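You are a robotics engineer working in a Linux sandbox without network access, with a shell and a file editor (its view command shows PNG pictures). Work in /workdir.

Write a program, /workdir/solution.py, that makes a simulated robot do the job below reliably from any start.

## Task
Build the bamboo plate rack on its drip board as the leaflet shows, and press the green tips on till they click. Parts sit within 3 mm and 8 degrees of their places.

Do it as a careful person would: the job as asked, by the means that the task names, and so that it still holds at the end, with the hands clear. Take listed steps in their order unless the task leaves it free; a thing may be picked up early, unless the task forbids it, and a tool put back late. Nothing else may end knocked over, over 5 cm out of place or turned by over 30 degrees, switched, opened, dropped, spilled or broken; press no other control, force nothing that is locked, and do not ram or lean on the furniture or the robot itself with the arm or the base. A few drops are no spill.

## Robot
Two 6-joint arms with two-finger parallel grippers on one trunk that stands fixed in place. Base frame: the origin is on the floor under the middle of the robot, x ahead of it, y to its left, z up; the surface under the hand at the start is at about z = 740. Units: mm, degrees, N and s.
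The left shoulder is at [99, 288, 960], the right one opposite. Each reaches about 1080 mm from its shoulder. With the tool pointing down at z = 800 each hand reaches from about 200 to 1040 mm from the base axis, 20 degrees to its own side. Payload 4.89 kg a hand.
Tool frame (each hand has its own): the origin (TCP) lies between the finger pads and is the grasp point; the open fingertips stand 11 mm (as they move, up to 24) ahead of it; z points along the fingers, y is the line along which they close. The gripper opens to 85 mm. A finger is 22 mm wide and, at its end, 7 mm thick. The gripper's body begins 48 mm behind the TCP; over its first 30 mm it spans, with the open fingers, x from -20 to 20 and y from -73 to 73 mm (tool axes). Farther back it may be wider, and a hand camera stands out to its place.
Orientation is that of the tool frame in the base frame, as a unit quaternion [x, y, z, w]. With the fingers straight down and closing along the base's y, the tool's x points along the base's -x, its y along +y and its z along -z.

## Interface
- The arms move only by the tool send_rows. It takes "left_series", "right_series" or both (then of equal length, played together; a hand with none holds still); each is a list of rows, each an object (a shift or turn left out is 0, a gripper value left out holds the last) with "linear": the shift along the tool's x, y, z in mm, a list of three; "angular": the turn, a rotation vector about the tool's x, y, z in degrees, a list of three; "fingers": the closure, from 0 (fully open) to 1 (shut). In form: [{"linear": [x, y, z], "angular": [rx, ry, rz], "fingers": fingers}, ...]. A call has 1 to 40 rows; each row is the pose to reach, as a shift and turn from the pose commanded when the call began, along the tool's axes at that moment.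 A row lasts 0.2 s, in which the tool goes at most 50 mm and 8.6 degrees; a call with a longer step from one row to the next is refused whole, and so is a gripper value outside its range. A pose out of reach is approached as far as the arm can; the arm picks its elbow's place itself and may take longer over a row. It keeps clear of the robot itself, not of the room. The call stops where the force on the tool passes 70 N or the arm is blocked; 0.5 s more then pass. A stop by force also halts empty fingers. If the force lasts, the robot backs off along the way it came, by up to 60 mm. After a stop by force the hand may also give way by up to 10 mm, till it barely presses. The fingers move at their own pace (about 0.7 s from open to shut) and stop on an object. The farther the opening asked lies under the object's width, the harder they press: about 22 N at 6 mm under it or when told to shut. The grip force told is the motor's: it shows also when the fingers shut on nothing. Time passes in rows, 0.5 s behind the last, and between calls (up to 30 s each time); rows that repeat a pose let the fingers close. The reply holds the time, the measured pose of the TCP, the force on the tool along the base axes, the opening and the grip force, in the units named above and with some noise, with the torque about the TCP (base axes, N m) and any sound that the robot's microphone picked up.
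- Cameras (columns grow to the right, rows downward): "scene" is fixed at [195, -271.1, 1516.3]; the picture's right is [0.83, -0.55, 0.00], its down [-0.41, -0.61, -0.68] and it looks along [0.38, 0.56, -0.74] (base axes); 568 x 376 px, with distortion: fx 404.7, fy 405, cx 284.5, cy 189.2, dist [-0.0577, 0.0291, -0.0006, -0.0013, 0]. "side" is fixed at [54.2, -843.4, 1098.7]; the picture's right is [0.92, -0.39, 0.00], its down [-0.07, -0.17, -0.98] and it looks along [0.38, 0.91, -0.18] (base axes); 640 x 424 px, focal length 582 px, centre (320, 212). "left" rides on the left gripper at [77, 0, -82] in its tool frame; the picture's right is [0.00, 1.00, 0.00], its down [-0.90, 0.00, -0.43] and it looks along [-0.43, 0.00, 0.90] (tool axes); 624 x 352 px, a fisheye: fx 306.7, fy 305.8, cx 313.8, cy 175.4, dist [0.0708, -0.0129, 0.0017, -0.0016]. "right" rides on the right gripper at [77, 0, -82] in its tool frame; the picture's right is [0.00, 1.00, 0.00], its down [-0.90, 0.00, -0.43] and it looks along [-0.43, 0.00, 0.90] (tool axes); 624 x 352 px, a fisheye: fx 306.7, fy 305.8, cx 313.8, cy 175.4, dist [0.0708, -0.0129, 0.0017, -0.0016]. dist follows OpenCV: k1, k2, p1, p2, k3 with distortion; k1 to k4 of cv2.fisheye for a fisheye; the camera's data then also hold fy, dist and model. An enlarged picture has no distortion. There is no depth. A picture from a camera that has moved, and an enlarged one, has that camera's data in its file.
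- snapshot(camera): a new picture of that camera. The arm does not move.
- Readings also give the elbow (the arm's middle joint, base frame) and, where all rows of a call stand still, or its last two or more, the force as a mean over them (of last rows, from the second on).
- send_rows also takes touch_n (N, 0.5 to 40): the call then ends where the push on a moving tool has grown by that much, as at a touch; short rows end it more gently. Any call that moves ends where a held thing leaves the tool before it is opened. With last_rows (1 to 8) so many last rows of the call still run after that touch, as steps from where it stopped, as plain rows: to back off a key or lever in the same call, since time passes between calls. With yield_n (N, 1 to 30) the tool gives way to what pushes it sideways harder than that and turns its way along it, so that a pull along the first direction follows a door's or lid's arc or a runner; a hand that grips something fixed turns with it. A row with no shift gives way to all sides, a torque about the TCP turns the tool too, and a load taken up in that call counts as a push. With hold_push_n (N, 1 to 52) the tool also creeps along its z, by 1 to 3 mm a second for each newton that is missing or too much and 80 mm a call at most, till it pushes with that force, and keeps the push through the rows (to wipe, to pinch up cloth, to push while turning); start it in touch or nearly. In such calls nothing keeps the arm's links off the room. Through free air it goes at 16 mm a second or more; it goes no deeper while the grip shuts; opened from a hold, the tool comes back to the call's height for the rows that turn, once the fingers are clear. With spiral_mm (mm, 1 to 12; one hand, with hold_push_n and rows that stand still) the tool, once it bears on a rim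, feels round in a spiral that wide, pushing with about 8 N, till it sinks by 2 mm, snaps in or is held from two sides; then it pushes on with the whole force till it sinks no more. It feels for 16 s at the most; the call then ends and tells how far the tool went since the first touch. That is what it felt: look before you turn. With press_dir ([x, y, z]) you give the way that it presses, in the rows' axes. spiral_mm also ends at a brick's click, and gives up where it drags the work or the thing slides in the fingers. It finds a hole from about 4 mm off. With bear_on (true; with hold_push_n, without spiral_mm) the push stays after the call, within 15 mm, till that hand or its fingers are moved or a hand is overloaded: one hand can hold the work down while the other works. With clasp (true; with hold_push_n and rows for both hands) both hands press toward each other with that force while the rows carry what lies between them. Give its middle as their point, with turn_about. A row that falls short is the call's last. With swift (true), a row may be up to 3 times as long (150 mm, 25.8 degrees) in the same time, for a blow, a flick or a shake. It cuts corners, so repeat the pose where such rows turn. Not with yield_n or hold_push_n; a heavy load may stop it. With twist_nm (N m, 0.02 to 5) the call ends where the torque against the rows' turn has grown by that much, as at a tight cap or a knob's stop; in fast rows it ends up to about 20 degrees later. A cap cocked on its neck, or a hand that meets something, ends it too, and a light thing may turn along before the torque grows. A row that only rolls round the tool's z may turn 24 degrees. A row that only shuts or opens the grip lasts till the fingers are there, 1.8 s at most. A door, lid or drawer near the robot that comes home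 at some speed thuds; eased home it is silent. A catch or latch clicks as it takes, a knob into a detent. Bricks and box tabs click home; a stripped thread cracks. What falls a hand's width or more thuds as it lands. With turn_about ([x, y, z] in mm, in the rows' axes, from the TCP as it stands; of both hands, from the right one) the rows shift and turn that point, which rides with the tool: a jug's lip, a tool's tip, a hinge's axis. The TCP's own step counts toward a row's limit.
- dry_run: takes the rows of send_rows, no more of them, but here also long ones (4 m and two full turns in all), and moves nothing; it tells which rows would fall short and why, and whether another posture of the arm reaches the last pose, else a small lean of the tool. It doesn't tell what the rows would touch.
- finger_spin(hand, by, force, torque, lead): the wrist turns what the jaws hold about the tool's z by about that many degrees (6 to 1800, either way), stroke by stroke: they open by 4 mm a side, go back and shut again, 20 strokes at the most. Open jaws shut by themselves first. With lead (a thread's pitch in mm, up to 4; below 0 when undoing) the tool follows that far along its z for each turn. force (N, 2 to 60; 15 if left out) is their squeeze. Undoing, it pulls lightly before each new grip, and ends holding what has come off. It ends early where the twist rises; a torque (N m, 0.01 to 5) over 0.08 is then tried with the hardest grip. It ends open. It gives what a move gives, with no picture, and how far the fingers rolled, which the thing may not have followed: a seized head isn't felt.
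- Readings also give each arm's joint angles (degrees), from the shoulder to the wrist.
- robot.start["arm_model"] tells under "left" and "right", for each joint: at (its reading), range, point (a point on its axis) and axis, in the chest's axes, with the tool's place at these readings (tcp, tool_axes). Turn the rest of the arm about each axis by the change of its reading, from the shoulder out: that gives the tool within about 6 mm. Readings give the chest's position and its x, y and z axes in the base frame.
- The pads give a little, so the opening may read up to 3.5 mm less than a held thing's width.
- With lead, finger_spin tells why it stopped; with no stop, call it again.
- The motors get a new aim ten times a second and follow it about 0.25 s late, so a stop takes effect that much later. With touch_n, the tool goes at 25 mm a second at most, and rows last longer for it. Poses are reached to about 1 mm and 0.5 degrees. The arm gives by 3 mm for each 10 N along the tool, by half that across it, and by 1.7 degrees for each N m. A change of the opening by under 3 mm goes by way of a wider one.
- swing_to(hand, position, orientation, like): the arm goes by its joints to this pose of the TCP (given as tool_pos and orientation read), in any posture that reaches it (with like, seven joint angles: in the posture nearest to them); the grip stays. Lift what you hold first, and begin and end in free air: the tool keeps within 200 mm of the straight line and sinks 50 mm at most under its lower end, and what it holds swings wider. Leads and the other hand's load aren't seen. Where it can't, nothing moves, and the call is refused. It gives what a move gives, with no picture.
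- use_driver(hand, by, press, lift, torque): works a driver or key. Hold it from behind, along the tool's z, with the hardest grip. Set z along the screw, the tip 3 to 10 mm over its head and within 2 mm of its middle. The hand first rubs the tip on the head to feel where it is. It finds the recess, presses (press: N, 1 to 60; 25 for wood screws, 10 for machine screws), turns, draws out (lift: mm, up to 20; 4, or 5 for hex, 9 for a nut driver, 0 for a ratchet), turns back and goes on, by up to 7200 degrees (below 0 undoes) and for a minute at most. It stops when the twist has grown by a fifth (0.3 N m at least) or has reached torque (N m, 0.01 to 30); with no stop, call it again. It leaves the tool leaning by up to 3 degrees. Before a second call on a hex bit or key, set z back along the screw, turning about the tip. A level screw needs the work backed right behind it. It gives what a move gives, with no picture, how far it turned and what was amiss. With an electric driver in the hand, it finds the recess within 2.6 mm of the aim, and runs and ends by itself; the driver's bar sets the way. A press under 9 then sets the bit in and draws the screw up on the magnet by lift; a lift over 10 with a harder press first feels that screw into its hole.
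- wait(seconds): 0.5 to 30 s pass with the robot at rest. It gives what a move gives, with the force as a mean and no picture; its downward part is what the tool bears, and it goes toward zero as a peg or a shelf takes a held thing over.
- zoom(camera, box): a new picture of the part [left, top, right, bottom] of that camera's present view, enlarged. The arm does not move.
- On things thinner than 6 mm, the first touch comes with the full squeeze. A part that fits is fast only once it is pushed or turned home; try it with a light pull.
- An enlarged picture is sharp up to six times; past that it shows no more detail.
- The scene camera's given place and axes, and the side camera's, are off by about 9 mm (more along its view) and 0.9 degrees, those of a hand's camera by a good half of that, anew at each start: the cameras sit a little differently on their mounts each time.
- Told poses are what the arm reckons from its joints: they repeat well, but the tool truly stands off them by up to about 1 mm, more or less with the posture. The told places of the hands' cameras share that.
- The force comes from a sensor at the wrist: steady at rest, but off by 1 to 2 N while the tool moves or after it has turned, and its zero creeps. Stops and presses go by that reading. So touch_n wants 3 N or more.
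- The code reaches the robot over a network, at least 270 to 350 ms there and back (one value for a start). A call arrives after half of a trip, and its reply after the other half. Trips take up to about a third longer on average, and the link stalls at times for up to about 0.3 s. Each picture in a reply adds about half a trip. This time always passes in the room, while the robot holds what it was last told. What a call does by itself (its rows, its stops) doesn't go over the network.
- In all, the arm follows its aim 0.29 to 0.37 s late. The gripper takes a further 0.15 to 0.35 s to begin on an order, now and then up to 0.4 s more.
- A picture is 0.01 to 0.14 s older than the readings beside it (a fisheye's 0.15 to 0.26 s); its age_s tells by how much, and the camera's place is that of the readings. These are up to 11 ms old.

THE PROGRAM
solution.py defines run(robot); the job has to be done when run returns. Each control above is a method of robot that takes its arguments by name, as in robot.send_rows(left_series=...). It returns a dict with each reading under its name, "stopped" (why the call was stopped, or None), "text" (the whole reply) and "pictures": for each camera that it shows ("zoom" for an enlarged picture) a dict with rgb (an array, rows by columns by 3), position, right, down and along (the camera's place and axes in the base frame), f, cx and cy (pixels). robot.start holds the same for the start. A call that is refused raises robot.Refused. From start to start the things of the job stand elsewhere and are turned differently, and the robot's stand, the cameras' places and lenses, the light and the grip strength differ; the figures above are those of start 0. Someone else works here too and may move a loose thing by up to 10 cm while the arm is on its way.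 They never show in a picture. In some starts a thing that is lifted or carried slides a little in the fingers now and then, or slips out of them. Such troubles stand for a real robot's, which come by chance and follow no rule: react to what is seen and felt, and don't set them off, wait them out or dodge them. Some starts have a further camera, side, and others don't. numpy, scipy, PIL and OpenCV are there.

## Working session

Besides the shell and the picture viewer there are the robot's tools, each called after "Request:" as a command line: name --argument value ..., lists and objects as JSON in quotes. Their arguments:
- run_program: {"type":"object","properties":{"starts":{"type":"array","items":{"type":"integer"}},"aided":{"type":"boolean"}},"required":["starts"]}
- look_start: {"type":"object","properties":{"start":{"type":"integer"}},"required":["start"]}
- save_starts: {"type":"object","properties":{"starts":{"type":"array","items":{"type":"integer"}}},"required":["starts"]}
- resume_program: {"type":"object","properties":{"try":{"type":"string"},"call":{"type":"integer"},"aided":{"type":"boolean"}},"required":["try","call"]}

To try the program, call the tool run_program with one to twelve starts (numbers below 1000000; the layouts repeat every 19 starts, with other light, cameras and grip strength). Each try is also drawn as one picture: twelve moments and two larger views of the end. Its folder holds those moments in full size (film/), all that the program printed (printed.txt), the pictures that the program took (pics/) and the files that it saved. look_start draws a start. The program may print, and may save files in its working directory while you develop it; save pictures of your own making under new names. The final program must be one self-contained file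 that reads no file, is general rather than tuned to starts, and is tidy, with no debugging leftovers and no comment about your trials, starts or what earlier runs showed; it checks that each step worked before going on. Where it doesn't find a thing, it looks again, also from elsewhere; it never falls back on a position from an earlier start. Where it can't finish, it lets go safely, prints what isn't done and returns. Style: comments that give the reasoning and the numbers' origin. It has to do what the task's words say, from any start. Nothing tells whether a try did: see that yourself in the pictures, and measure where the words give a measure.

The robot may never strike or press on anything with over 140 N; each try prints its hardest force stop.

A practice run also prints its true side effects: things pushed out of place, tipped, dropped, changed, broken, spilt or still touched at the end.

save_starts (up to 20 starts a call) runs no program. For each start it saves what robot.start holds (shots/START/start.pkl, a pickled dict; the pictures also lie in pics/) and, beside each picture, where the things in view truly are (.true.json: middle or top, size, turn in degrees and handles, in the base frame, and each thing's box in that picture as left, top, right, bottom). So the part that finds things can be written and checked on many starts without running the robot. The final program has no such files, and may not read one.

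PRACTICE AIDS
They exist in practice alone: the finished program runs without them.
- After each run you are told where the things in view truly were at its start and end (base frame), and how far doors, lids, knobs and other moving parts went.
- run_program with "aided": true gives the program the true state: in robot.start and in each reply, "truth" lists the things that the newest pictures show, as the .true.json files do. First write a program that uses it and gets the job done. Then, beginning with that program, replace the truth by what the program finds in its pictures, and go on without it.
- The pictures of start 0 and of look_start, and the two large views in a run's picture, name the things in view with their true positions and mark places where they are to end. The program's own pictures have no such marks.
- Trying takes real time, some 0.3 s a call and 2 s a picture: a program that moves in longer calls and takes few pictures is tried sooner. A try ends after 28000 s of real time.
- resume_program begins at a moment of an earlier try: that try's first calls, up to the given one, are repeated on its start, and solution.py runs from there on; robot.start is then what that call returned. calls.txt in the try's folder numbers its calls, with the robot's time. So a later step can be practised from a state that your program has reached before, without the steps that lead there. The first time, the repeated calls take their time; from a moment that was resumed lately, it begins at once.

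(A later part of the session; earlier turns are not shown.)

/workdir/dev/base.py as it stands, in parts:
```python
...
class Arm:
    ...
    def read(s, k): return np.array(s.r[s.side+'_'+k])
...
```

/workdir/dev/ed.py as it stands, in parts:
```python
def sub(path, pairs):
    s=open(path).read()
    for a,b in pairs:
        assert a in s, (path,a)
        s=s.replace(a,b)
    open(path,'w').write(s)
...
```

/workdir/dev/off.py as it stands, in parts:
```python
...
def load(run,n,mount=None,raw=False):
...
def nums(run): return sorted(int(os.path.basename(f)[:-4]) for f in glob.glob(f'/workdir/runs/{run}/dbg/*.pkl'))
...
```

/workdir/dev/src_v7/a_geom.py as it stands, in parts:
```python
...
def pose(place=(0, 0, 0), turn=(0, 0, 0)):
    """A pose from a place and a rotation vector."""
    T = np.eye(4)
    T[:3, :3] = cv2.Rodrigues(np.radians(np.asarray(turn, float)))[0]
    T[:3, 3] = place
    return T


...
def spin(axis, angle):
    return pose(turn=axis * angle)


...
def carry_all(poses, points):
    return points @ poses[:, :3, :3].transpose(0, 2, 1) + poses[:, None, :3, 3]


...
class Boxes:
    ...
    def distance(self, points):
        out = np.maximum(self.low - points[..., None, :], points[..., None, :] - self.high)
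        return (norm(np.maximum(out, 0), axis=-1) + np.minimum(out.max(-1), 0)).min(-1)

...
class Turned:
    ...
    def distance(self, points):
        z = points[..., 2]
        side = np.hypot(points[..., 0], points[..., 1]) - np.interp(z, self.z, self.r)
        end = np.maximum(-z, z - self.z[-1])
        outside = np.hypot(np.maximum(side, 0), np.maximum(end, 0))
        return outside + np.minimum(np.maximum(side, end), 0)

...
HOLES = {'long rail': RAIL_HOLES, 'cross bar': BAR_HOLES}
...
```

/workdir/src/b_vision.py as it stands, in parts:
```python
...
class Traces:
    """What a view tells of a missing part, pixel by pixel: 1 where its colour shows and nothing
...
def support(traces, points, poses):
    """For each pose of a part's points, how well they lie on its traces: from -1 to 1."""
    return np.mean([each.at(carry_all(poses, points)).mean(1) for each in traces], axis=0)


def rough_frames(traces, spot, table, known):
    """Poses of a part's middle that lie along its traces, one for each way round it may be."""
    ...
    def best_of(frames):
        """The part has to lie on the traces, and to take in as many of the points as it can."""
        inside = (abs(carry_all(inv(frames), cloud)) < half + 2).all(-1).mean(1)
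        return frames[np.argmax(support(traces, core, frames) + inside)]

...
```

```bash
cd /workdir && export OMP_NUM_THREADS=1 && cat dev/t44.py dev/t43.py dev/t24.py; cat dev/build.sh; sed -n 420,520p src/b_vision.py
```

```text
# what can be done for the part found by an examine call
import sys; av=sys.argv; exec(open('/workdir/dev/off.py').read())
r,c,name=av[1],int(av[2]),av[3]
import re; spot=np.array(eval(re.search(r'examine [a-z ]+ (\[.*?\]) call %d '%c,open(f'runs/{r}/log.txt').read())[1]))
B=state(max((f for f in glob.glob(f'runs/{r}/dbg/state_*.st') if int(f[:-3].split('_')[-1])<c),key=lambda f:int(f[:-3].split('_')[-1])))
vs=[load(r,k) for k in nums(r) if c-8<k<=c]
b=recognise([Traces(v,name,B.bodies) for v in vs],spot,B.table,B.bodies); print(desc(b),b.at[:3,2]); B.loose.insert(0,b); B.bodies.append(b)
for g in (0,1.05):
    t=time.time(); p=B.plan(b,[],g); print('plan',g,p and (p[0].cost,yaw_and_lean(b.at@p[0].tool)),round(time.time()-t))
with B.supposing(gone=[b]): t=time.time(); p=B.plan_stroke(b); print('stroke',p and (p[0][:3,3],yaw_and_lean(p[0]),p[1]),round(time.time()-t))
exec(open('/workdir/dev/off.py').read())
r=sys.argv[1]; c=int(sys.argv[2]); name=sys.argv[3]; spot=np.array(eval(sys.argv[4]))
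vs=[load(r,k) for k in nums(r) if c-8<k<=c]; known=vs[0].bodies; T=[Traces(v,name,known) for v in vs]
src=open('src/b_vision.py').read(); s=src[src.index('def recognise'):].replace("        if colour < 0.15","        print(desc(Body(name,shape,frame@inv(centre))),'->',desc(body),'colour',colour)\n        if colour < 0.15").replace("        if agreement > 0.55","        print('  agree',agreement,counts,merit)\n        if agreement > 0.55"); exec(s)
b=recognise(T,spot,vs[0].d['table'],known); print(b and desc(b))
cv2.imwrite('/tmp/w.png',grid([cv2.cvtColor(np.uint8(127+127*t.map),cv2.COLOR_GRAY2BGR) for t in T],3,330))
# replay the examine calls of runs (new log format), compare with the truth
exec(open('/workdir/dev/off.py').read())
import re
def truth_of(v,name):
    t=v.d['truth'] or []; t=t['things'] if isinstance(t,dict) else t
    return [x for x in t if x['name']==name]
for run in sys.argv[2:]:
    N=nums(run); seen=[]
    for l in open(f'runs/{run}/log.txt'):
        m=re.match(r'  \. examine ([a-z ]+) (\[.*?\]) call (\d+) (.*)',l)
        if not m or not re.search(sys.argv[1],m[1]+m[4]): continue
        name,spot,c=m[1],np.array(eval(m[2])),int(m[3])
        if sum(norm(spot-s)<25 for s in seen)>=2: continue
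        seen.append(spot)
        vs=[load(run,k) for k in N if c-8<k<=c]; known=vs[0].bodies; t=time.time()
        b=recognise([Traces(v,name,known) for v in vs],spot,vs[0].d['table'],known)
        T=[x for v in vs for x in truth_of(v,name)]; T=min(T,key=lambda x:norm(x['centre']-(b.middle if b else spot))) if T else None
        print(run[-3:],c,m[4][-22:],'->',b and desc(b),T and (T['centre'],T['tilt'],b and round(float(norm(T['centre']-b.middle)),1)),f'{time.time()-t:.0f}s',flush=True)
#!/bin/bash
# build.sh [final] [extra files]
cd /workdir
if [ "$1" = final ]; then cat src/[a-z]_*.py > solution.py; else cat src/[a-z]_*.py dev/debug.py "$@" > solution.py; fi
python3 -m py_compile solution.py
        self.cutout = copy.copy(view)
        self.cutout.rgb, self.cutout.fields = view.rgb * np.float32(like ** 2)[..., None], {}

    def at(self, points):
        batches = np.array_split(self.view.project(points), len(points) // 9999 + 1)
        return np.vstack([sample(self.map, pixels) for pixels in batches])

    def spots(self, level):
        """The middles of the patches that are no mere slivers, the largest first."""
        scale = self.view.f / (self.view.eye[2] - level)
        thin, wide = (cv2.getStructuringElement(cv2.MORPH_ELLIPSE, (int(mm * scale) | 1,) * 2)
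                      for mm in (4, 24))
        mask = cv2.morphologyEx(np.uint8(self.map > 0.3), cv2.MORPH_OPEN, thin)
        count, labels = cv2.connectedComponents(cv2.dilate(mask, wide))
        patches = [np.argwhere((labels == k) & (mask > 0))[:, ::-1] for k in range(1, count)]
        sides = np.sort(np.ptp(SHAPES[self.name].bounds, axis=0))
        return [self.view.on_level(patch.mean(0), level) for patch in sorted(patches, key=len, reverse=True)
                if len(patch) > 0.15 * sides[1] * sides[2] * scale ** 2]


def support(traces, points, poses):
    """For each pose of a part's points, how well they lie on its traces: from -1 to 1."""
    return np.mean([each.at(carry_all(poses, points)).mean(1) for each in traces], axis=0)


def rough_frames(traces, spot, table, known):
    """Poses of a part's middle that lie along its traces, one for each way round it may be."""
    name, random = traces[0].name, np.random.default_rng(0)
    half = np.sort(np.ptp(SHAPES[name].bounds, axis=0))[::-1] / 2
    # Of points strewn all round the spot, those are kept that some view has a trace of, that no
    # view denies and that lie in nothing else.
    cloud = random.uniform((-1, -1, 0), 1, (500, 500, 3)) * (half[0] + 50, half[0] + 50, 170)
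    cloud += (*spot[:2], table)
    signs = np.array([each.at(cloud) for each in traces])
    cloud = cloud[(signs.min(0) > -0.3) & (signs.sum(0) > 0.9)]
    cloud = cloud[np.min([body.distance(cloud) for body in known], axis=0) > 0]
    if len(cloud) < 10:
        return []
    weights = sum(each.at(cloud[:, None])[:, 0] for each in traces) ** 4
    cloud = random.choice(cloud, 300, p=weights / weights.sum())
    core = random.uniform(-1, 1, (150, 3)) * half * (1, 0.7, 0.7)

    def best_of(frames):
        """The part has to lie on the traces, and to take in as many of the points as it can."""
        inside = (abs(carry_all(inv(frames), cloud)) < half + 2).all(-1).mean(1)
        return frames[np.argmax(support(traces, core, frames) + inside)]

    rough = best_of(np.array([
        pose(a + random.uniform(0, half[0]) * unit(b - a), heading(b - a) * Z)
        @ spin(Y, angle_between(b - a, Z) - 90) for a, b in random.choice(cloud, (3000, 2))]))
    for mm in (4, 2, 1):
        trials = random.normal(size=(600, 6)) * mm * (2, 1, 1, 0, 57 / half[0], 57 / half[0])
        rough = best_of(moves_of(rough, trials) @ rough)
    if name in HOLES:
        return [rough @ spin(X, roll) for roll in range(0, 360, 45)]
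    # A tip or the pot is too stubby for its axis to be sure.
    turns = [] if name in TENON else [(0, 0), (0, 180), *((yaw, 90) for yaw in range(0, 360, 30))]
    return ([rough @ spin(Y, 90), rough @ spin(Y, -90)]
            + [pose(rough[:3, 3], yaw * Z) @ spin(Y, tilt) for yaw, tilt in turns])


def recognise(traces, spot, table, known):
    """The part near the spot, in the pose that fits several views best; None if none fits well."""
    views, cutouts = zip(*((each.view, each.cutout) for each in traces))
    name = traces[0].name
    shape = OUTLINED[name]
    centre, half = pose(np.mean(shape.bounds, axis=0)), np.ptp(shape.bounds, axis=0) / 2
    unit_move = millimetre_moves(shape)
    # Lengthwise, a rough pose may be off much farther than in any other way.
    lengthwise = np.outer(span(8, 0.3), np.eye(6)[half.argmax()])
    scatter = np.vstack([lengthwise, np.random.default_rng(0).normal(size=(1000, 6)) * unit_move])
    skin = shape.skin(half.min() / 1.5)
    best, most = None, 0.0
    for frame in rough_frames(traces, spot, table, known):
        body = Body(name, shape, frame @ inv(centre))
        nearby = sorted(known, key=lambda other: other.distance(body.skin, 99.0).min())[:5]
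        for step, trials, pictures in ((2, 2 * scatter, cutouts), (1.2, 1.2 * scatter, cutouts),
                                       (0.7, 2.5 * lengthwise, views)):
            moves = moves_of(body.at @ centre, trials)
            edges = sum(outline.merits(moves, step) for outline in outlines(pictures, [body], known))
            # An end that lies in shadow leaves no trace, but the part cannot hang in the air.
            poses = moves @ body.at
            afloat = np.min([other.distance(carry_all(poses, skin)).min(1) for other in nearby], axis=0)
            merits = support(traces, skin, poses) + edges / len(views) - np.maximum(afloat, 2) / 40
            body.at = poses[merits.argmax()]
            play = unit_move / 2 if pictures is views else 3 * unit_move
            fit(pictures, [body], known, body.at @ centre, play, 2 * step)
        colour = support(traces, skin, body.at[None])[0]
        if colour < 0.15 or any(other.distance(body.middle[None])[0] < 1
                                for other in known if other.name != 'ring'):
            continue
        # The arm is off by up to 1 mm, differently in each view, so each view judges by itself.
        counts = np.array([len(Outline(view, [body], known).points) + 1 for view in views])
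        agreement = np.average([fit([view], [copy.copy(body)], known, body.at @ centre, play, 1.2)
                                for view in views], weights=counts)
        # Each edge point that is met counts for a pose and each one missed against it.
        merit = (2 * colour + (agreement - 0.5) * counts.sum() / 300
                 - 0.4 * sum(wrong_end(view, body, known) for view in views))
        if agreement > 0.55 and merit > most:
            best, most = body, merit
    return best and part(name, shift(z=np.clip(table - best.skin[:, 2].min(), 0, 1)) @ best.at)
```

```bash
cd /workdir && export OMP_NUM_THREADS=1 && dev/build.sh && python3 dev/lint.py | grep -v "unused local"; time python3 dev/t44.py 024_start2130 176 'short peg'; time python3 dev/t43.py 024_start2140 265 'short peg' '[659.5, 350.3, 754.6]'
```

```text
unused globals {'run'}
unused attrs []
undefined self attrs {'locate'}
2102 lines; >100: 54 >110: 0
short peg(611.0,64.1,746.5|160.4 t89.9) [1.   0.08 0.  ]
plan 0 None 18
plan 1.05 None 17
stroke None 30
short peg(648.7,339.5,769.4|179.3 t2.4) -> short peg(645.3,341.8,750.7|-167.6 t2.5) colour 0.08617113
short peg(645.4,340.0,849.4|-0.7 t177.6) -> short peg(648.9,338.3,830.8|-6.0 t175.0) colour 0.11109697
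None
real	1m11.654s
user	1m11.336s
sys	0m0.280s

real	0m5.643s
user	0m5.531s
sys	0m0.136s
```

View /tmp/w.png

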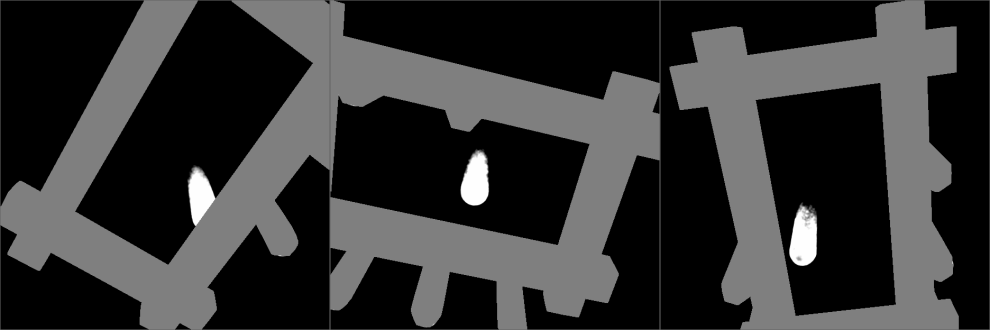

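```bash
cd /workdir && cp /tmp/w.png /tmp/w0.png; cat dev/show.py; cat dev/off.py; sed -n 385,424p src/b_vision.py
```

```text
# show.py cols size run:n,n,n ...
exec(open('/workdir/dev/off.py').read())
ims=[]
for a in sys.argv[3:]:
    r,ns=a.split(':'); r=os.path.basename(glob.glob(f'/workdir/runs/{r.replace("_","_start")}')[0])
    for n in ns.split(','):
        n=max(k for k in nums(r) if k<=int(n)); im=draw(load(r,n),[]); cv2.putText(im,f'{r[9:]}/{n}',(5,30),0,1,(0,255,255),2); ims.append(im)
cv2.imwrite('/tmp/w.png',grid(ims,int(sys.argv[1]),int(sys.argv[2])))
import pickle,sys,json,glob,time,os
for f in sorted(glob.glob('/workdir/src/[a-z]_*.py')): exec(compile(open(f).read(),f,'exec'))
np.set_printoptions(precision=2,suppress=True,linewidth=160)
M0=shift(77, 0, -82) @ spin(Y, -25.56) @ spin(Z, 90)
ALL=dict(SHAPES,board=BOARD,ring=RING,pin=PIN,block=BLOCK,leaflet=LEAFLET)
def load(run,n,mount=None,raw=False):
    d=pickle.load(open(f'/workdir/runs/{run}/dbg/{n:03d}.pkl','rb'))
    pic=sorted(glob.glob(f'/workdir/runs/{run}/pics/*_zoom.png'),key=lambda f:int(os.path.basename(f).split('_')[0]))[nums(run).index(n)]
    rgb=cv2.imread(pic)[:,:,::-1]
    v=View(dict(rgb=rgb,f=d['f'],cx=d['c'][0],cy=d['c'][1]),np.ones(3) if raw else gains(run),d['tool'],d['gap'],d['mount'] if mount is None else mount); v.n=n; v.d=d
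    v.bodies=[Body(n,ALL[n],at) for n,at,_ in d['bodies'] if n in ALL]
    if d['mat'] is not None: v.bodies.insert(0,Body('room',Boxes([(-450,400,-1500,330,-60,-1.5)]),d['mat']))
    v.js=json.load(open(pic[:-3]+'json')); v.pic=pic
    return v
def nums(run): return sorted(int(os.path.basename(f)[:-4]) for f in glob.glob(f'/workdir/runs/{run}/dbg/*.pkl'))
def draw(v,groups,others=(),up=1):
    im=np.clip(v.rgb[:,:,::-1],0,255).astype(np.uint8).copy()
    if up!=1: im=cv2.resize(im,None,fx=up,fy=up,interpolation=cv2.INTER_CUBIC)
    for g in groups:
        o=Outline(v,g,others)
        if not o.usable: continue
        sl=max(.8,.3*o.scale); off,st=o.offsets(3*sl)
        for p,d,s in zip(o.pixels,off,st):
            cv2.circle(im,tuple(np.round(((p+.5)*up-.5)*16).astype(int)),16,(255,0,0) if abs(d)<sl and s>FAINT_EDGE else (0,0,255),-1,cv2.LINE_AA,4)
    return im
def grid(ims,cols,size=None):
    if size: ims=[cv2.resize(i,(size,size),interpolation=cv2.INTER_AREA) for i in ims]
    while len(ims)%cols: ims=ims+[ims[0]*0]
    return np.vstack([np.hstack(ims[i:i+cols]) for i in range(0,len(ims),cols)])
def desc(b): return f'{b.name}({b.at[0,3]:.1f},{b.at[1,3]:.1f},{b.at[2,3]:.1f}|{heading(b.at[:3,0]):.1f} t{angle_between(b.at[:3,2],Z):.1f})'
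def state(path):
    d=pickle.load(open(path,'rb')); st=pickle.load(open('/workdir/shots/0/start.pkl','rb')); st.update(d['start'])
    class R: start=st
    B=Builder(R); B.mount[:]=d['mount']; B.table=d['table']; B.mat=d['mat']; B.arm.aim=d['aim']; wall=d['wall']
    room=Boxes([(-450,400,-1500,wall,-60,-1.5),(-1500,600,wall,wall+300,-60,1200),(390,700,-1500,1000,-60,1200),(-175,175,-1000,-440,0,102),(-128,128,-440,-346,0,102),(175,390,-1000,-400,0,270)])
    for n,at,r,s,l in d['bodies']:
        b=Body(n,room,at) if n=='room' else part(n,at) if n in SHAPES else Body(n,ALL[n],at)
        B.bodies.append(b)
        for g,k in ((B.rack,r),(B.stock,s),(B.loose,l)):
            if k: g.append(b)
    return B
@functools.cache
def gains(run):
    d=pickle.load(open(f'/workdir/runs/{run}/dbg/{nums(run)[-1]:03d}.pkl','rb'))
    if 'gains' in d: return d['gains']
    v=load(run,nums(run)[0],raw=True); c=np.median(v.rgb[surfaces(v)['table']],axis=0)+4
    return TABLE_COLOUR*c[1]/c
        return False
    (mouth, bore), eye = BORES[body.name], carry(inv(body.at), view.eye)
    end = np.clip(eye[2], 0, body.shape.z[-1]) * Z
    radii = np.r_[bore * np.array([0.2, 0.4, 0.6, 0.75]), bore + np.array([0.5, 1, 1.5])]
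    rings = carry(body.at, [circle(end, radius)[:, :3] for radius in radii])
    if abs(unit(eye - end)[2]) < 0.25 or view.shows(np.vstack(rings), others).mean() < 0.8:
        return False
    green = sample(view.rgb, view.project(rings))[..., 1]
    hollow = np.percentile(green[:4], 30) < 0.7 * np.median(green[4:].max(0))
    return hollow != (end[2] == mouth[2])


# ---------------------------------------------------------------- finding a fallen part

class Traces:
    """What a view tells of a missing part, pixel by pixel: 1 where its colour shows and nothing
    known accounts for that, -1 where another colour shows and nothing known can hide it."""

    def __init__(self, view, name, known):
        bright, green, _ = view.colours()
        if name in WOODEN:
            like = (view.yellowness() - 0.025) / 0.07 * (green < 0) * (bright > 30)
        else:
            like = (green - 0.14) / 0.12
        like = np.clip(like, 0, 1)
        parts = [body for body in known if body.name in SHAPES]
        alike = [body for body in known if body.name == 'leaflet'
                 or body in parts and (body.name in WOODEN) == (name in WOODEN)]
        skin = view.hand.shape.skin()
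        fingers = [carry(view.tool, skin[(skin[:, 2] > -47) & (side * skin[:, 1] > 0)]) for side in (-1, 1)]
        self.view, self.name = view, name
        self.map = np.float32(like * (1 - view.covered_by(body.skin for body in alike))
                              - (1 - like) * (1 - view.covered_by(fingers + [body.skin for body in parts])))
        self.map[[0, -1]] = self.map[:, [0, -1]] = -0.2      # stands for all outside the picture
        # The picture with all else blacked out has no shadows or other edges to mislead a search.
        self.cutout = copy.copy(view)
        self.cutout.rgb, self.cutout.fields = view.rgb * np.float32(like ** 2)[..., None], {}

    def at(self, points):
        batches = np.array_split(self.view.project(points), len(points) // 9999 + 1)
```

```bash
cd /workdir && export OMP_NUM_THREADS=1 && ls runs/024_start2140/dbg | grep -E '^2[56]' ; python3 dev/show.py 3 500 024_2140:259,262,265
```

```text
256.pkl
259.pkl
262.pkl
265.pkl
268.pkl
```

View /tmp/w.png

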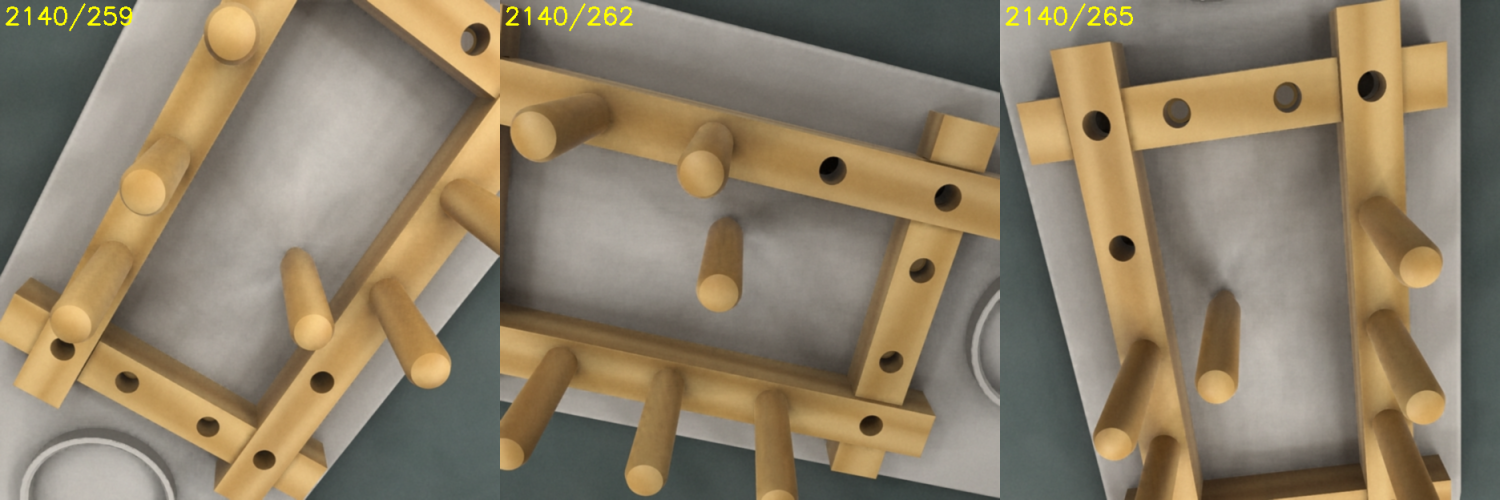

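```bash
cd /workdir && export OMP_NUM_THREADS=1 && mkdir -p /tmp/reg && (timeout 560 python3 dev/t24.py . $(ls runs | grep -E '^024') > /tmp/reg/a.txt 2>&1 & timeout 560 python3 dev/t24.py . $(ls runs | grep -E '^(021|022|023)') > /tmp/reg/b.txt 2>&1; wait); cut -c1-170 /tmp/reg/a.txt; echo; cut -c1-170 /tmp/reg/b.txt
```

```text
125 392 9.0,761.7|-83.5 t47.8) -> spoon pot(740.9,79.0,761.7|89.3 t47.8) ([740.0, 48.0, 789.0], 48, 1.3) 39s
127 311 False -> None ([724.0, 175.0, 817.0], 0, None) 6s
127 320 .1,747.0|-115.0 t90.7) -> tall peg(481.8,286.1,746.9|-18.9 t90.7) ([493.0, 223.0, 746.0], 90, 0.2) 5s
127 426 3.9,768.3|66.6 t152.4) -> tip(747.2,193.9,768.4|176.9 t152.5) None 17s
127 442 8,768.2|-171.5 t152.2) -> tip(747.2,193.8,768.2|-130.7 t152.2) None 17s
127 773 False -> None None 16s
127 794 False -> None None 0s
127 824 False -> None None 17s
127 853 8.0,767.5|101.1 t89.9) -> spoon pot(592.0,208.0,767.5|-118.9 t89.9) ([549.0, 210.0, 768.0], 90, 0.7) 40s
130 118 23.9,740.4|-79.7 t1.1) -> long rail(575.2,323.9,740.4|100.3 t1.1) ([576.0, 324.0, 751.0], 0, 0.8) 52s
130 176 4.1,746.5|-89.9 t89.9) -> short peg(611.0,64.1,746.5|160.4 t89.9) ([650.0, 67.0, 746.0], 90, 1.1) 6s
130 261 4.2,746.7|-86.2 t89.9) -> short peg(610.9,64.2,746.7|-86.6 t89.9) ([650.0, 67.0, 746.0], 90, 1.2) 6s
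130 538 36.9,770.1|99.3 t90.3) -> tall peg(670.6,36.9,770.1|-99.6 t90.3) ([607.0, 43.0, 770.0], 90, 0.4) 7s
130 636 .7,788.9|177.2 t155.8) -> tip(726.3,343.7,788.9|-63.7 t155.8) None 24s
130 747 ,485.8,740.8|3.6 t0.2) -> tip(664.3,485.8,740.8|2.4 t0.2) None 15s
133 74 247.6,750.4|-9.7 t0.1) -> cross bar(673.3,247.5,750.4|170.3 t0.1) ([674.0, 248.0, 761.0], 0, 1.1) 41s
133 283 82.1,753.8|87.7 t81.8) -> tall peg(741.6,182.1,753.8|87.7 t81.8) ([704.0, 132.0, 764.0], 82, 1.3) 6s
133 392 9,91.8,763.1|2.6 t0.1) -> tip(711.9,91.8,763.2|-2.3 t0.1) None 15s
133 435 0.7,739.6|-128.4 t1.0) -> tip(511.4,130.7,739.5|-18.8 t1.1) None 16s
133 521 0.9,788.6|-7.7 t100.8) -> spoon pot(701.1,161.0,788.5|153.6 t100.7) ([741.0, 150.0, 782.0], 101, 1.4) 36s
136 128 18.8,768.7|90.1 t52.0) -> long rail(636.8,318.8,768.7|90.1 t52.0) ([627.0, 319.0, 775.0], 52, 1.3) 56s
136 153 8.7,768.4|-90.0 t52.0) -> long rail(637.2,318.7,768.4|-90.0 t52.0) ([628.0, 319.0, 775.0], 52, 0.6) 57s
136 1039 4.4,760.5|142.3 t90.4) -> tip(666.1,294.4,760.5|142.3 t90.4) None 17s
139 72 ,356.4,751.5|3.0 t0.6) -> cross bar(702.3,356.4,751.5|-177.0 t0.6) ([703.0, 355.0, 761.0], 0, 1.5) 45s

172 79 0.8,749.2|170.8 t89.9) -> cross bar(407.1,410.8,749.3|-9.2 t89.9) ([406.0, 401.0, 749.0], 90, 0.6) 39s
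172 124 72.0,740.6|100.5 t0.6) -> cross bar(708.9,472.0,740.5|-79.5 t0.6) ([709.0, 472.0, 750.0], 0, 0.6) 35s
172 172 79.3,759.2|92.5 t38.0) -> None ([788.0, 278.0, 768.0], 38, None) 61s
172 220 65.9,740.9|171.8 t2.3) -> long rail(710.9,-65.9,741.0|171.8 t2.2) ([711.0, -67.0, 751.0], 0, 1.2) 54s
173 63 3.4,740.6|-159.2 t0.1) -> cross bar(586.9,373.4,740.6|20.8 t0.1) ([586.0, 373.0, 750.0], 0, 1.1) 44s
173 108 81.7,755.5|-3.7 t30.5) -> cross bar(711.1,181.7,755.5|176.3 t30.5) ([710.0, 176.0, 764.0], 31, 1.0) 39s
173 149 159.2,741.3|93.1 t3.1) -> long rail(808.3,159.2,741.3|-86.9 t3.1) ([809.0, 159.0, 751.0], 0, 1.3) 47s
173 193 41.7,740.7|100.6 t0.9) -> long rail(583.4,241.6,740.7|100.6 t0.9) ([583.0, 241.0, 751.0], 0, 1.1) 47s
175 93 .2,749.5|-175.1 t90.1) -> cross bar(842.7,542.2,749.6|-175.1 t90.1) ([843.0, 533.0, 749.0], 90, 1.1) 38s
175 151 48.5,747.0|136.3 t5.3) -> long rail(655.2,448.5,747.0|-43.7 t5.3) ([654.0, 449.0, 758.0], 5, 0.6) 47s
175 168 46.8,740.1|-49.3 t0.1) -> long rail(571.8,446.8,740.1|-49.3 t0.1) ([572.0, 447.0, 751.0], 0, 0.3) 47s
177 66 ,433.5,740.0|7.0 t0.1) -> cross bar(807.6,433.5,740.0|-173.0 t0.1) ([808.0, 434.0, 750.0], 0, 0.6) 46s
```

```bash
cd /workdir && export OMP_NUM_THREADS=1 && grep -n "examine" runs/021_start172/log.txt | head; (python3 dev/t43.py 021_start172 172 'long rail' "$(grep -oP 'examine long rail \K\[.*?\](?= call 172)' runs/021_start172/log.txt)" > /tmp/reg/c.txt 2>&1 &
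sed 's/src\/b_vision.py/dev\/src_v7\/b_vision.py/; s/tmp\/w.png/tmp\/w1.png/' dev/t43.py > dev/t43b.py; python3 dev/t43b.py 021_start172 172 'long rail' "$(grep -oP 'examine long rail \K\[.*?\](?= call 172)' runs/021_start172/log.txt)" > /tmp/reg/d.txt 2>&1; wait); cat /tmp/reg/c.txt; echo; cat /tmp/reg/d.txt
```

```text
22:  . examine cross bar [407.2, 402.2, 755.1] call 79 cross bar(407.1,410.8,749.2|170.8 t89.9)
56:  . examine cross bar [707.7, 476.9, 755.1] call 124 cross bar(708.9,472.0,740.6|100.5 t0.6)
86:  . examine long rail [787.6, 270.5, 755.1] call 172 long rail(794.3,279.3,759.2|92.5 t38.0)
110:  . examine long rail [698.1, -66.2, 755.1] call 220 long rail(710.9,-65.9,740.9|171.8 t2.3)
long rail(786.0,269.7,759.0|-86.3 t20.2) -> long rail(793.0,273.5,758.8|-88.5 t27.6) colour 0.57592934
  agree 0.18386797869397198 [248 245 256] 0.3625824075401012
long rail(793.9,269.1,762.0|-86.3 t48.0) -> long rail(796.9,277.9,766.7|-89.2 t71.3) colour 0.52979684
  agree 0.22646655517720435 [258 256 267] 0.34749494283207405
long rail(797.4,266.7,769.3|-86.3 t89.6) -> long rail(800.7,274.5,767.1|-87.3 t84.9) colour 0.5610573
  agree 0.2660307656824865 [137 240 170] 0.6955107544501133
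long rail(794.4,263.8,776.6|-86.3 t131.2) -> long rail(794.0,270.8,779.8|-89.0 t141.3) colour 0.55545694
  agree 0.20489134492178634 [217 217 223] 0.4646259180975232
long rail(786.7,262.2,779.7|-86.3 t159.8) -> long rail(789.6,274.2,775.2|-83.5 t166.8) colour 0.6277911
  agree 0.2281880977428804 [168 189 171] 0.7771932654292639
long rail(778.9,262.7,776.7|-86.3 t132.0) -> long rail(783.5,270.9,780.3|-88.1 t151.0) colour 0.5692656
  agree 0.20088741189934242 [224 223 233] 0.460542675010173
long rail(775.4,265.2,769.4|-86.3 t90.4) -> long rail(780.0,265.9,760.3|-87.4 t89.8) colour 0.33929613
  agree 0.4906912131792514 [210 172 223] 0.6598195445637425
long rail(778.4,268.1,762.1|-86.3 t48.8) -> long rail(778.1,270.9,760.8|-86.2 t72.3) colour 0.5801833
  agree 0.23011974372757282 [254 257 262] 0.4649751940674365
None

long rail(786.0,269.7,759.0|-86.3 t20.2) -> long rail(793.0,273.5,758.8|-88.5 t27.6) colour 0.57592934
  agree 0.18386797869397198 [248 245 256] 0.3625824075401012
long rail(793.9,269.1,762.0|-86.3 t48.0) -> long rail(796.9,277.9,766.7|-89.2 t71.3) colour 0.52979684
  agree 0.22646655517720435 [258 256 267] 0.34749494283207405
long rail(797.4,266.7,769.3|-86.3 t89.6) -> long rail(800.7,274.5,767.1|-87.3 t84.9) colour 0.5610573
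  agree 0.2660307656824865 [137 240 170] 0.6955107544501133
long rail(794.4,263.8,776.6|-86.3 t131.2) -> long rail(794.0,270.8,779.8|-89.0 t141.3) colour 0.55545694
  agree 0.20489134492178634 [217 217 223] 0.4646259180975232
long rail(786.7,262.2,779.7|-86.3 t159.8) -> long rail(789.6,274.2,775.2|-83.5 t166.8) colour 0.6277911
  agree 0.2281880977428804 [168 189 171] 0.7771932654292639
long rail(778.9,262.7,776.7|-86.3 t132.0) -> long rail(783.5,270.9,780.3|-88.1 t151.0) colour 0.5692656
  agree 0.20088741189934242 [224 223 233] 0.460542675010173
long rail(775.4,265.2,769.4|-86.3 t90.4) -> long rail(780.0,265.9,760.3|-87.4 t89.8) colour 0.33929613
  agree 0.4906912131792514 [210 172 223] 0.6598195445637425
long rail(778.4,268.1,762.1|-86.3 t48.8) -> long rail(778.1,270.9,760.8|-86.2 t72.3) colour 0.5801833
  agree 0.23011974372757282 [254 257 262] 0.4649751940674365
None
```

```bash
cd /workdir && export OMP_NUM_THREADS=1 && cp /tmp/w.png /tmp/w0.png; python3 dev/show.py 3 330 021_172:166,169,172; python3 -c "
import cv2,numpy as np
cv2.imwrite('/tmp/w.png',np.vstack([cv2.imread('/tmp/w.png'),cv2.imread('/tmp/w0.png')]))"; diff <(sed -n '/^def rough_frames/,$p' dev/src_v5/b_vision.py) <(sed -n '/^def rough_frames/,$p' dev/src_v7/b_vision.py); ls -la dev/src_v*/b_vision.py; ls -ld runs/021_start172
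```

```text
67,69c67,69
<         # Each edge point that is met counts for a pose and each one missed against it: the pot's
<         # mouth and a tip's hole tell which way up they are.
<         merit = 2 * colour + (agreement - 0.5) * counts.sum() / 300
---
>         # Each edge point that is met counts for a pose and each one missed against it.
>         merit = (2 * colour + (agreement - 0.5) * counts.sum() / 300
>                  - 0.4 * sum(wrong_end(view, body, known) for view in views))
-rw-r--r-- 1 agent agent 15617 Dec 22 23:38 dev/src_v1/b_vision.py
-rw-r--r-- 1 agent agent 23523 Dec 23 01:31 dev/src_v2/b_vision.py
-rw-r--r-- 1 agent agent 23942 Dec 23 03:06 dev/src_v3/b_vision.py
-rw-r--r-- 1 agent agent 25007 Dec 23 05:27 dev/src_v4/b_vision.py
-rw-r--r-- 1 agent agent 25346 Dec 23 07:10 dev/src_v5/b_vision.py
-rw-r--r-- 1 agent agent 25746 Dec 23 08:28 dev/src_v6/b_vision.py
-rw-r--r-- 1 agent agent 26640 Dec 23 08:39 dev/src_v7/b_vision.py
drwxr-xr-x 5 agent agent 4096 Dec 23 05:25 runs/021_start172
```

View /tmp/w.png

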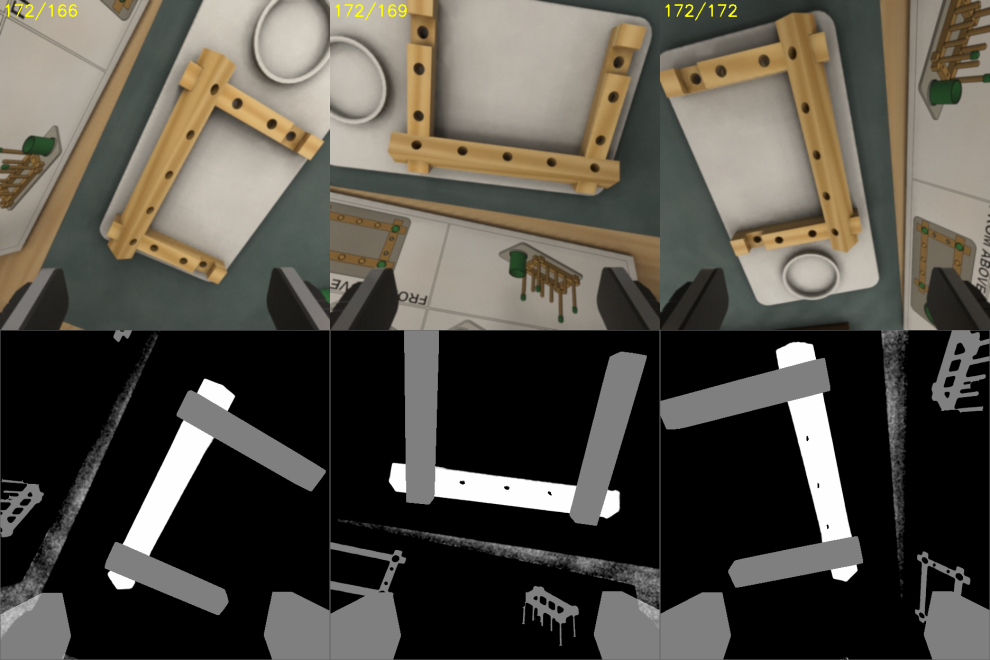

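```bash
cd /workdir && export OMP_NUM_THREADS=1 && cat > dev/t45.py <<'E'
exec(open('/workdir/dev/off.py').read())
r='021_start172'; c=172; name='long rail'; spot=np.array([787.6, 270.5, 755.1])
vs=[load(r,k) for k in nums(r) if c-8<k<=c]; known=vs[0].bodies; T=[Traces(v,name,known) for v in vs]
print([b.name for b in known]); print([v.eye for v in vs])
src=open('src/b_vision.py').read(); s=src[src.index('def rough_frames'):src.index('def recognise')]
s=s.replace("        return frames[np.argmax(support(traces, core, frames) + inside)]","        sc=support(traces, core, frames); k=np.argmax(sc+inside); print(len(frames),sc[k],inside[k],frames[k][:3,3],frames[k][:3,0]); return frames[k]")
s=s.replace("    if name in HOLES:","    print(np.percentile(cloud,[0,10,50,90,100],axis=0)); best_of(np.array([pose((788,278,768),92.5*Z)@spin(Y,p) for p in range(-6,7,2)]))\n    if name in HOLES:")
exec(s); rough_frames(T,spot,vs[0].d['table'],known)
E
python3 dev/t45.py; sed -n 80,92p runs/021_start172/log.txt | cut -c1-200
```

```text
['room', 'leaflet', 'board', 'ring', 'pin', 'pin', 'pin', 'pin', 'block', 'short peg', 'short peg', 'short peg', 'short peg', 'short peg', 'short peg', 'tall peg', 'tall peg', 'tall peg', 'tall peg', 'tip', 'spoon pot', 'tip', 'tip', 'tip', 'cross bar', 'cross bar']
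[array([ 818.46,  217.72, 1005.16]), array([ 727.88,  259.57, 1004.84]), array([ 798.12,  330.63, 1004.85])]
3000 0.7347904 0.44 [786.77 262.7  766.25] [ 0.08 -0.91 -0.41]
600 0.72837573 0.4766666666666667 [787.2  267.31 768.99] [ 0.08 -0.93 -0.36]
600 0.7387591 0.47333333333333333 [786.39 267.83 767.88] [ 0.07 -0.93 -0.36]
600 0.73102754 0.4866666666666667 [786.39 265.94 769.34] [ 0.06 -0.94 -0.35]
[[773.58 182.15 750.26]
 [778.55 227.59 754.94]
 [785.42 278.56 773.64]
 [795.24 336.74 796.81]
 [801.14 382.12 861.48]]
7 0.72669655 0.49 [788. 278. 768.] [-0.04  1.    0.07]
  . home [783.18 279.18 777.11] yaw 92.29 seat long rail(783.2,279.4,750.9|-87.6 t0.0)
  . c157 t392.6 n1  p [772.3, 280.5, 824.4] y92.95 F [-1.2, -0.5, 0.2] gap 43.2 
  . DROP long rail [772.29 280.01 825.31] call 157
  . c158 t394.6 n1  p [772.3, 280.5, 824.4] y92.95 F [-0.8, -0.8, 0.2] gap 0.0 
Trying again: dropped long rail
  . hunt ('long rail', [array([783.93, 281.36, 814.65])]) call 160
  . examine long rail [787.6, 270.5, 755.1] call 172 long rail(794.3,279.3,759.2|92.5 t38.0)
  . plan long rail(794.3,279.3,759.2|92.5 t38.0) w21 cost 70 yaw -88 lean [  1. -28.] at [-0.  -4.  32.5] to long rail(569.5,151.2,740.1|80.0 t0.0)
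  . fit v175 long rail(794.4,279.4,759.2|92.6 t38.0) x1 agree 0.83 moved [ 0.08  0.07 -0.  ] [0.   0.   0.12]
  . c177 t458.2 n6 {'touch_n': 5} p [777.6, 278.9, 787.8] y-87.49 F [-0.3, 0.1, 0.0] gap 31.2 
  . c178 t460.1 n1  p [777.3, 278.7, 788.7] y-87.49 F [-1.4, 1.2, 2.9] gap 18.0 
  . c181 t469.4 n14 {'touch_n': 4} p [574.1, 150.7, 774.2] y-100.02 F [0.6, -0.7, 1.7] gap 18.0 stopped in row 14 (left hand): TOUCH
  . c182 t471.3 n1  p [574.0, 150.7, 774.2] y-100.02 F [0.5, -0.2, 0.4] gap 31.2 
```

```bash
cd /workdir && grep -n "def distance" -A14 src/a_geom.py | sed -n 1,80p; cat dev/ed.py; grep -n "recognise\|Traces" src/d_job.py src/e_build.py; sed -n '/def examine/,/def relocate/p' src/d_job.py
```

```text
113:    def distance(self, points):
114-        out = np.maximum(self.low - points[..., None, :], points[..., None, :] - self.high)
115-        return (norm(np.maximum(out, 0), axis=-1) + np.minimum(out.max(-1), 0)).min(-1)
116-
117-    def edges(self, eye):
118-        return self.lines
119-
120-    @functools.lru_cache(64)
121-    def skin(self, step=9.0):
122-        """Points all over the surface, closer together than a peg is thick."""
123-        points = []
124-        for low, high in zip(self.low, self.high):
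125-            axes = [np.linspace(a, b, int(np.ceil((b - a) / step)) + 1) for a, b in zip(low, high)]
126-            grid = np.stack(np.meshgrid(*axes), -1).reshape(-1, 3)
127-            points.append(grid[((grid == low) | (grid == high)).any(1)])
--
143:    def distance(self, points):
144-        z = points[..., 2]
145-        side = np.hypot(points[..., 0], points[..., 1]) - np.interp(z, self.z, self.r)
146-        end = np.maximum(-z, z - self.z[-1])
147-        outside = np.hypot(np.maximum(side, 0), np.maximum(end, 0))
148-        return outside + np.minimum(np.maximum(side, end), 0)
149-
150-    def edges(self, eye):
151-        """The outline as seen from eye, and the rims that are creased enough to show."""
152-        lines = [self.lines]
153-        for i, (z, r) in enumerate(zip(self.z, self.r)):
154-            rim = circle(z * Z, r, 24 if r < 15 else 60)
155-            sight = eye - rim[:, :3]
156-            outward = (sight[:, :2] * rim[:, :2]).sum(1) / r
157-            below, above = (np.c_[outward, sight[:, 2]] @ self.normals[i:i + 2].T > 0).T
--
196:    def distance(self, points, far=40.0):
197-        """Distance of each point from the surface, negative inside, and far at the most."""
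198-        local = (points - self.at[:3, 3]) @ self.at[:3, :3]
199-        low, high = self.shape.bounds
200-        near = ((local > low - far) & (local < high + far)).all(-1)
201-        result = np.full(near.shape, far)
202-        if near.any():
203-            result[near] = np.minimum(self.shape.distance(local[near]), far)
204-        return result
205-
206-
207-# The kit's dimensions, measured in close-up pictures. All holes are 8.4 wide, for tenons and
208-# pins of 8; the half-laps are 18.6 wide, for wood of 18.
209-HOLE_RADIUS = 4.2
210-BAR_HOLES = np.array([(-42, 0, 10), (-17, 0, 20), (17, 0, 20), (42, 0, 10)], float)
def sub(path, pairs):
    s=open(path).read()
    for a,b in pairs:
        assert a in s, (path,a)
        s=s.replace(a,b)
    open(path,'w').write(s)
def cut(path,a,b,new):
    s=open(path).read(); i=s.index(a); j=s.index(b,i) if b else len(s)
    open(path,'w').write(s[:i]+new+s[j:])
src/d_job.py:237:        raise Mishap('the work place was not recognised')
src/d_job.py:329:                traces.append(Traces(view, name, self.bodies))
src/d_job.py:330:        body = recognise(traces, spot, self.table, self.bodies) if len(traces) > 1 else None
src/d_job.py:342:            for spot in Traces(view, name, self.bodies).spots(self.table + 15):
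    def examine(self, name, spot):
        """Looks from three sides at what may be a missing part, and takes it up if it is."""
        traces, first = [], yaw_and_lean(self.arm.aim)[0]
        for yaw in sorted((-100, 10, 120), key=lambda yaw: yaw * (10 - first)):
            with contextlib.suppress(Mishap):
                self.go(self.vantage(spot[None], 170, attitude(yaw), self.bodies[2:]), OPEN)
                view = self.look(spot, np.ptp(SHAPES[name].bounds, axis=0).max() / 2 + 45)
                traces.append(Traces(view, name, self.bodies))
        body = recognise(traces, spot, self.table, self.bodies) if len(traces) > 1 else None
        if body is not None:
            self.loose.insert(0, body)
            self.bodies.append(body)
        return body is not None

    def hunt(self, name, near=()):
        """Searches for a part that may lie any way up: first near the given points, then all over."""
        spots = []
        tops = [carry(peg.at, 130 * Z) for peg in self.rack if (name, peg.name) == ('tip', 'tall peg')]
        for view in itertools.chain((self.look_down(point, 190) for point in near),
                                    self.sweep(), self.sweep(-70)):
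            for spot in Traces(view, name, self.bodies).spots(self.table + 15):
                # A tip that shows in line with the top of a tall peg has come down on it.
                spot = next((top for top in tops if angle_between(top - view.eye, spot - view.eye) < 3), spot)
                if not self.in_work_area(spot):
                    continue
                spots.append(spot)
                # A spot that has been examined twice in vain is left alone.
                if (norm(spots - spot, axis=1) < 25).sum() <= 2 and self.examine(name, spot):
                    return
```

```bash
cd /workdir && export OMP_NUM_THREADS=1 && python3 - <<'E'
exec(open('dev/ed.py').read())
sub('src/b_vision.py',[
('''def rough_frames(traces, spot, table, known):''','''def gaps(points, poses, bodies):
    """For each pose of a part's points, how far each lies outside all the bodies."""
    points = carry_all(poses, points)
    nearby = sorted(bodies, key=lambda body: body.distance(points[::50]).mean())[:6]
    return np.min([body.distance(points) for body in nearby], axis=0)


def rough_frames(traces, spot, table, known):'''),
('''        """The part has to lie on the traces, and to take in as many of the points as it can."""
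        inside = (abs(carry_all(inv(frames), cloud)) < half + 2).all(-1).mean(1)
        return frames[np.argmax(support(traces, core, frames) + inside)]
''','''        """The part has to lie on the traces, to take in many of the points and to cut through nothing."""
        inside = (abs(carry_all(inv(frames), cloud)) < half + 2).all(-1).mean(1)
        buried = (gaps(core, frames, known) < -1).mean(1)
        return frames[np.argmax(support(traces, core, frames) + inside - 2 * buried)]
'''),
('''        nearby = sorted(known, key=lambda other: other.distance(body.skin, 99.0).min())[:5]
''',''),
('''            afloat = np.min([other.distance(carry_all(poses, skin)).min(1) for other in nearby], axis=0)
            merits = support(traces, skin, poses) + edges / len(views) - np.maximum(afloat, 2) / 40
''','''            afloat = np.maximum(gaps(skin, poses, known).min(1), 2)
            merits = support(traces, skin, poses) + edges / len(views) - afloat / 40
'''),
])
E
python3 - <<'E'
s=open('/workdir/dev/t24.py').read()
s=s.replace("import re\n","import re\nsrc=open('src/b_vision.py').read(); exec(src[src.index('def recognise'):].replace('colour < 0.15','colour < 0.0').replace('best, most = body, merit','best, most = body, merit; globals().update(INFO=(round(float(colour),2),round(float(agreement),2)))'))\n")
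s=s.replace("t=time.time()\n","t=time.time(); INFO=None\n").replace("f'{time.time()-t:.0f}s'","INFO,f'{time.time()-t:.0f}s'")
open('/workdir/dev/t24b.py','w').write(s)
E
cp /tmp/reg/a.txt /tmp/reg/a0.txt; cp /tmp/reg/b.txt /tmp/reg/b0.txt
nohup python3 dev/t24b.py . $(ls runs | grep -E '^024') $(ls runs | grep -E '^(022|023)') > /tmp/reg/a.txt 2>&1 &
nohup python3 dev/t24b.py . $(ls runs | grep -E '^(021)') $(ls runs | grep -E '^020') > /tmp/reg/b.txt 2>&1 &
sleep 570; wc -l /tmp/reg/[ab].txt; head -4 /tmp/reg/b.txt
```

```text
  42 /tmp/reg/a.txt
  15 /tmp/reg/b.txt
  57 total
172 79 0.8,749.2|170.8 t89.9) -> cross bar(407.1,410.8,749.3|-9.2 t89.9) ([406.0, 401.0, 749.0], 90, 0.6) (0.94, 0.81) 31s
172 124 72.0,740.6|100.5 t0.6) -> cross bar(708.9,472.0,740.5|-79.5 t0.6) ([709.0, 472.0, 750.0], 0, 0.6) (0.85, 0.92) 26s
172 172 79.3,759.2|92.5 t38.0) -> long rail(794.3,279.3,759.2|-87.5 t38.0) ([788.0, 278.0, 768.0], 38, 1.1) (0.57, 0.86) 37s
172 220 65.9,740.9|171.8 t2.3) -> long rail(710.9,-65.9,741.0|171.8 t2.2) ([711.0, -67.0, 751.0], 0, 1.2) (0.85, 0.86) 40s
```

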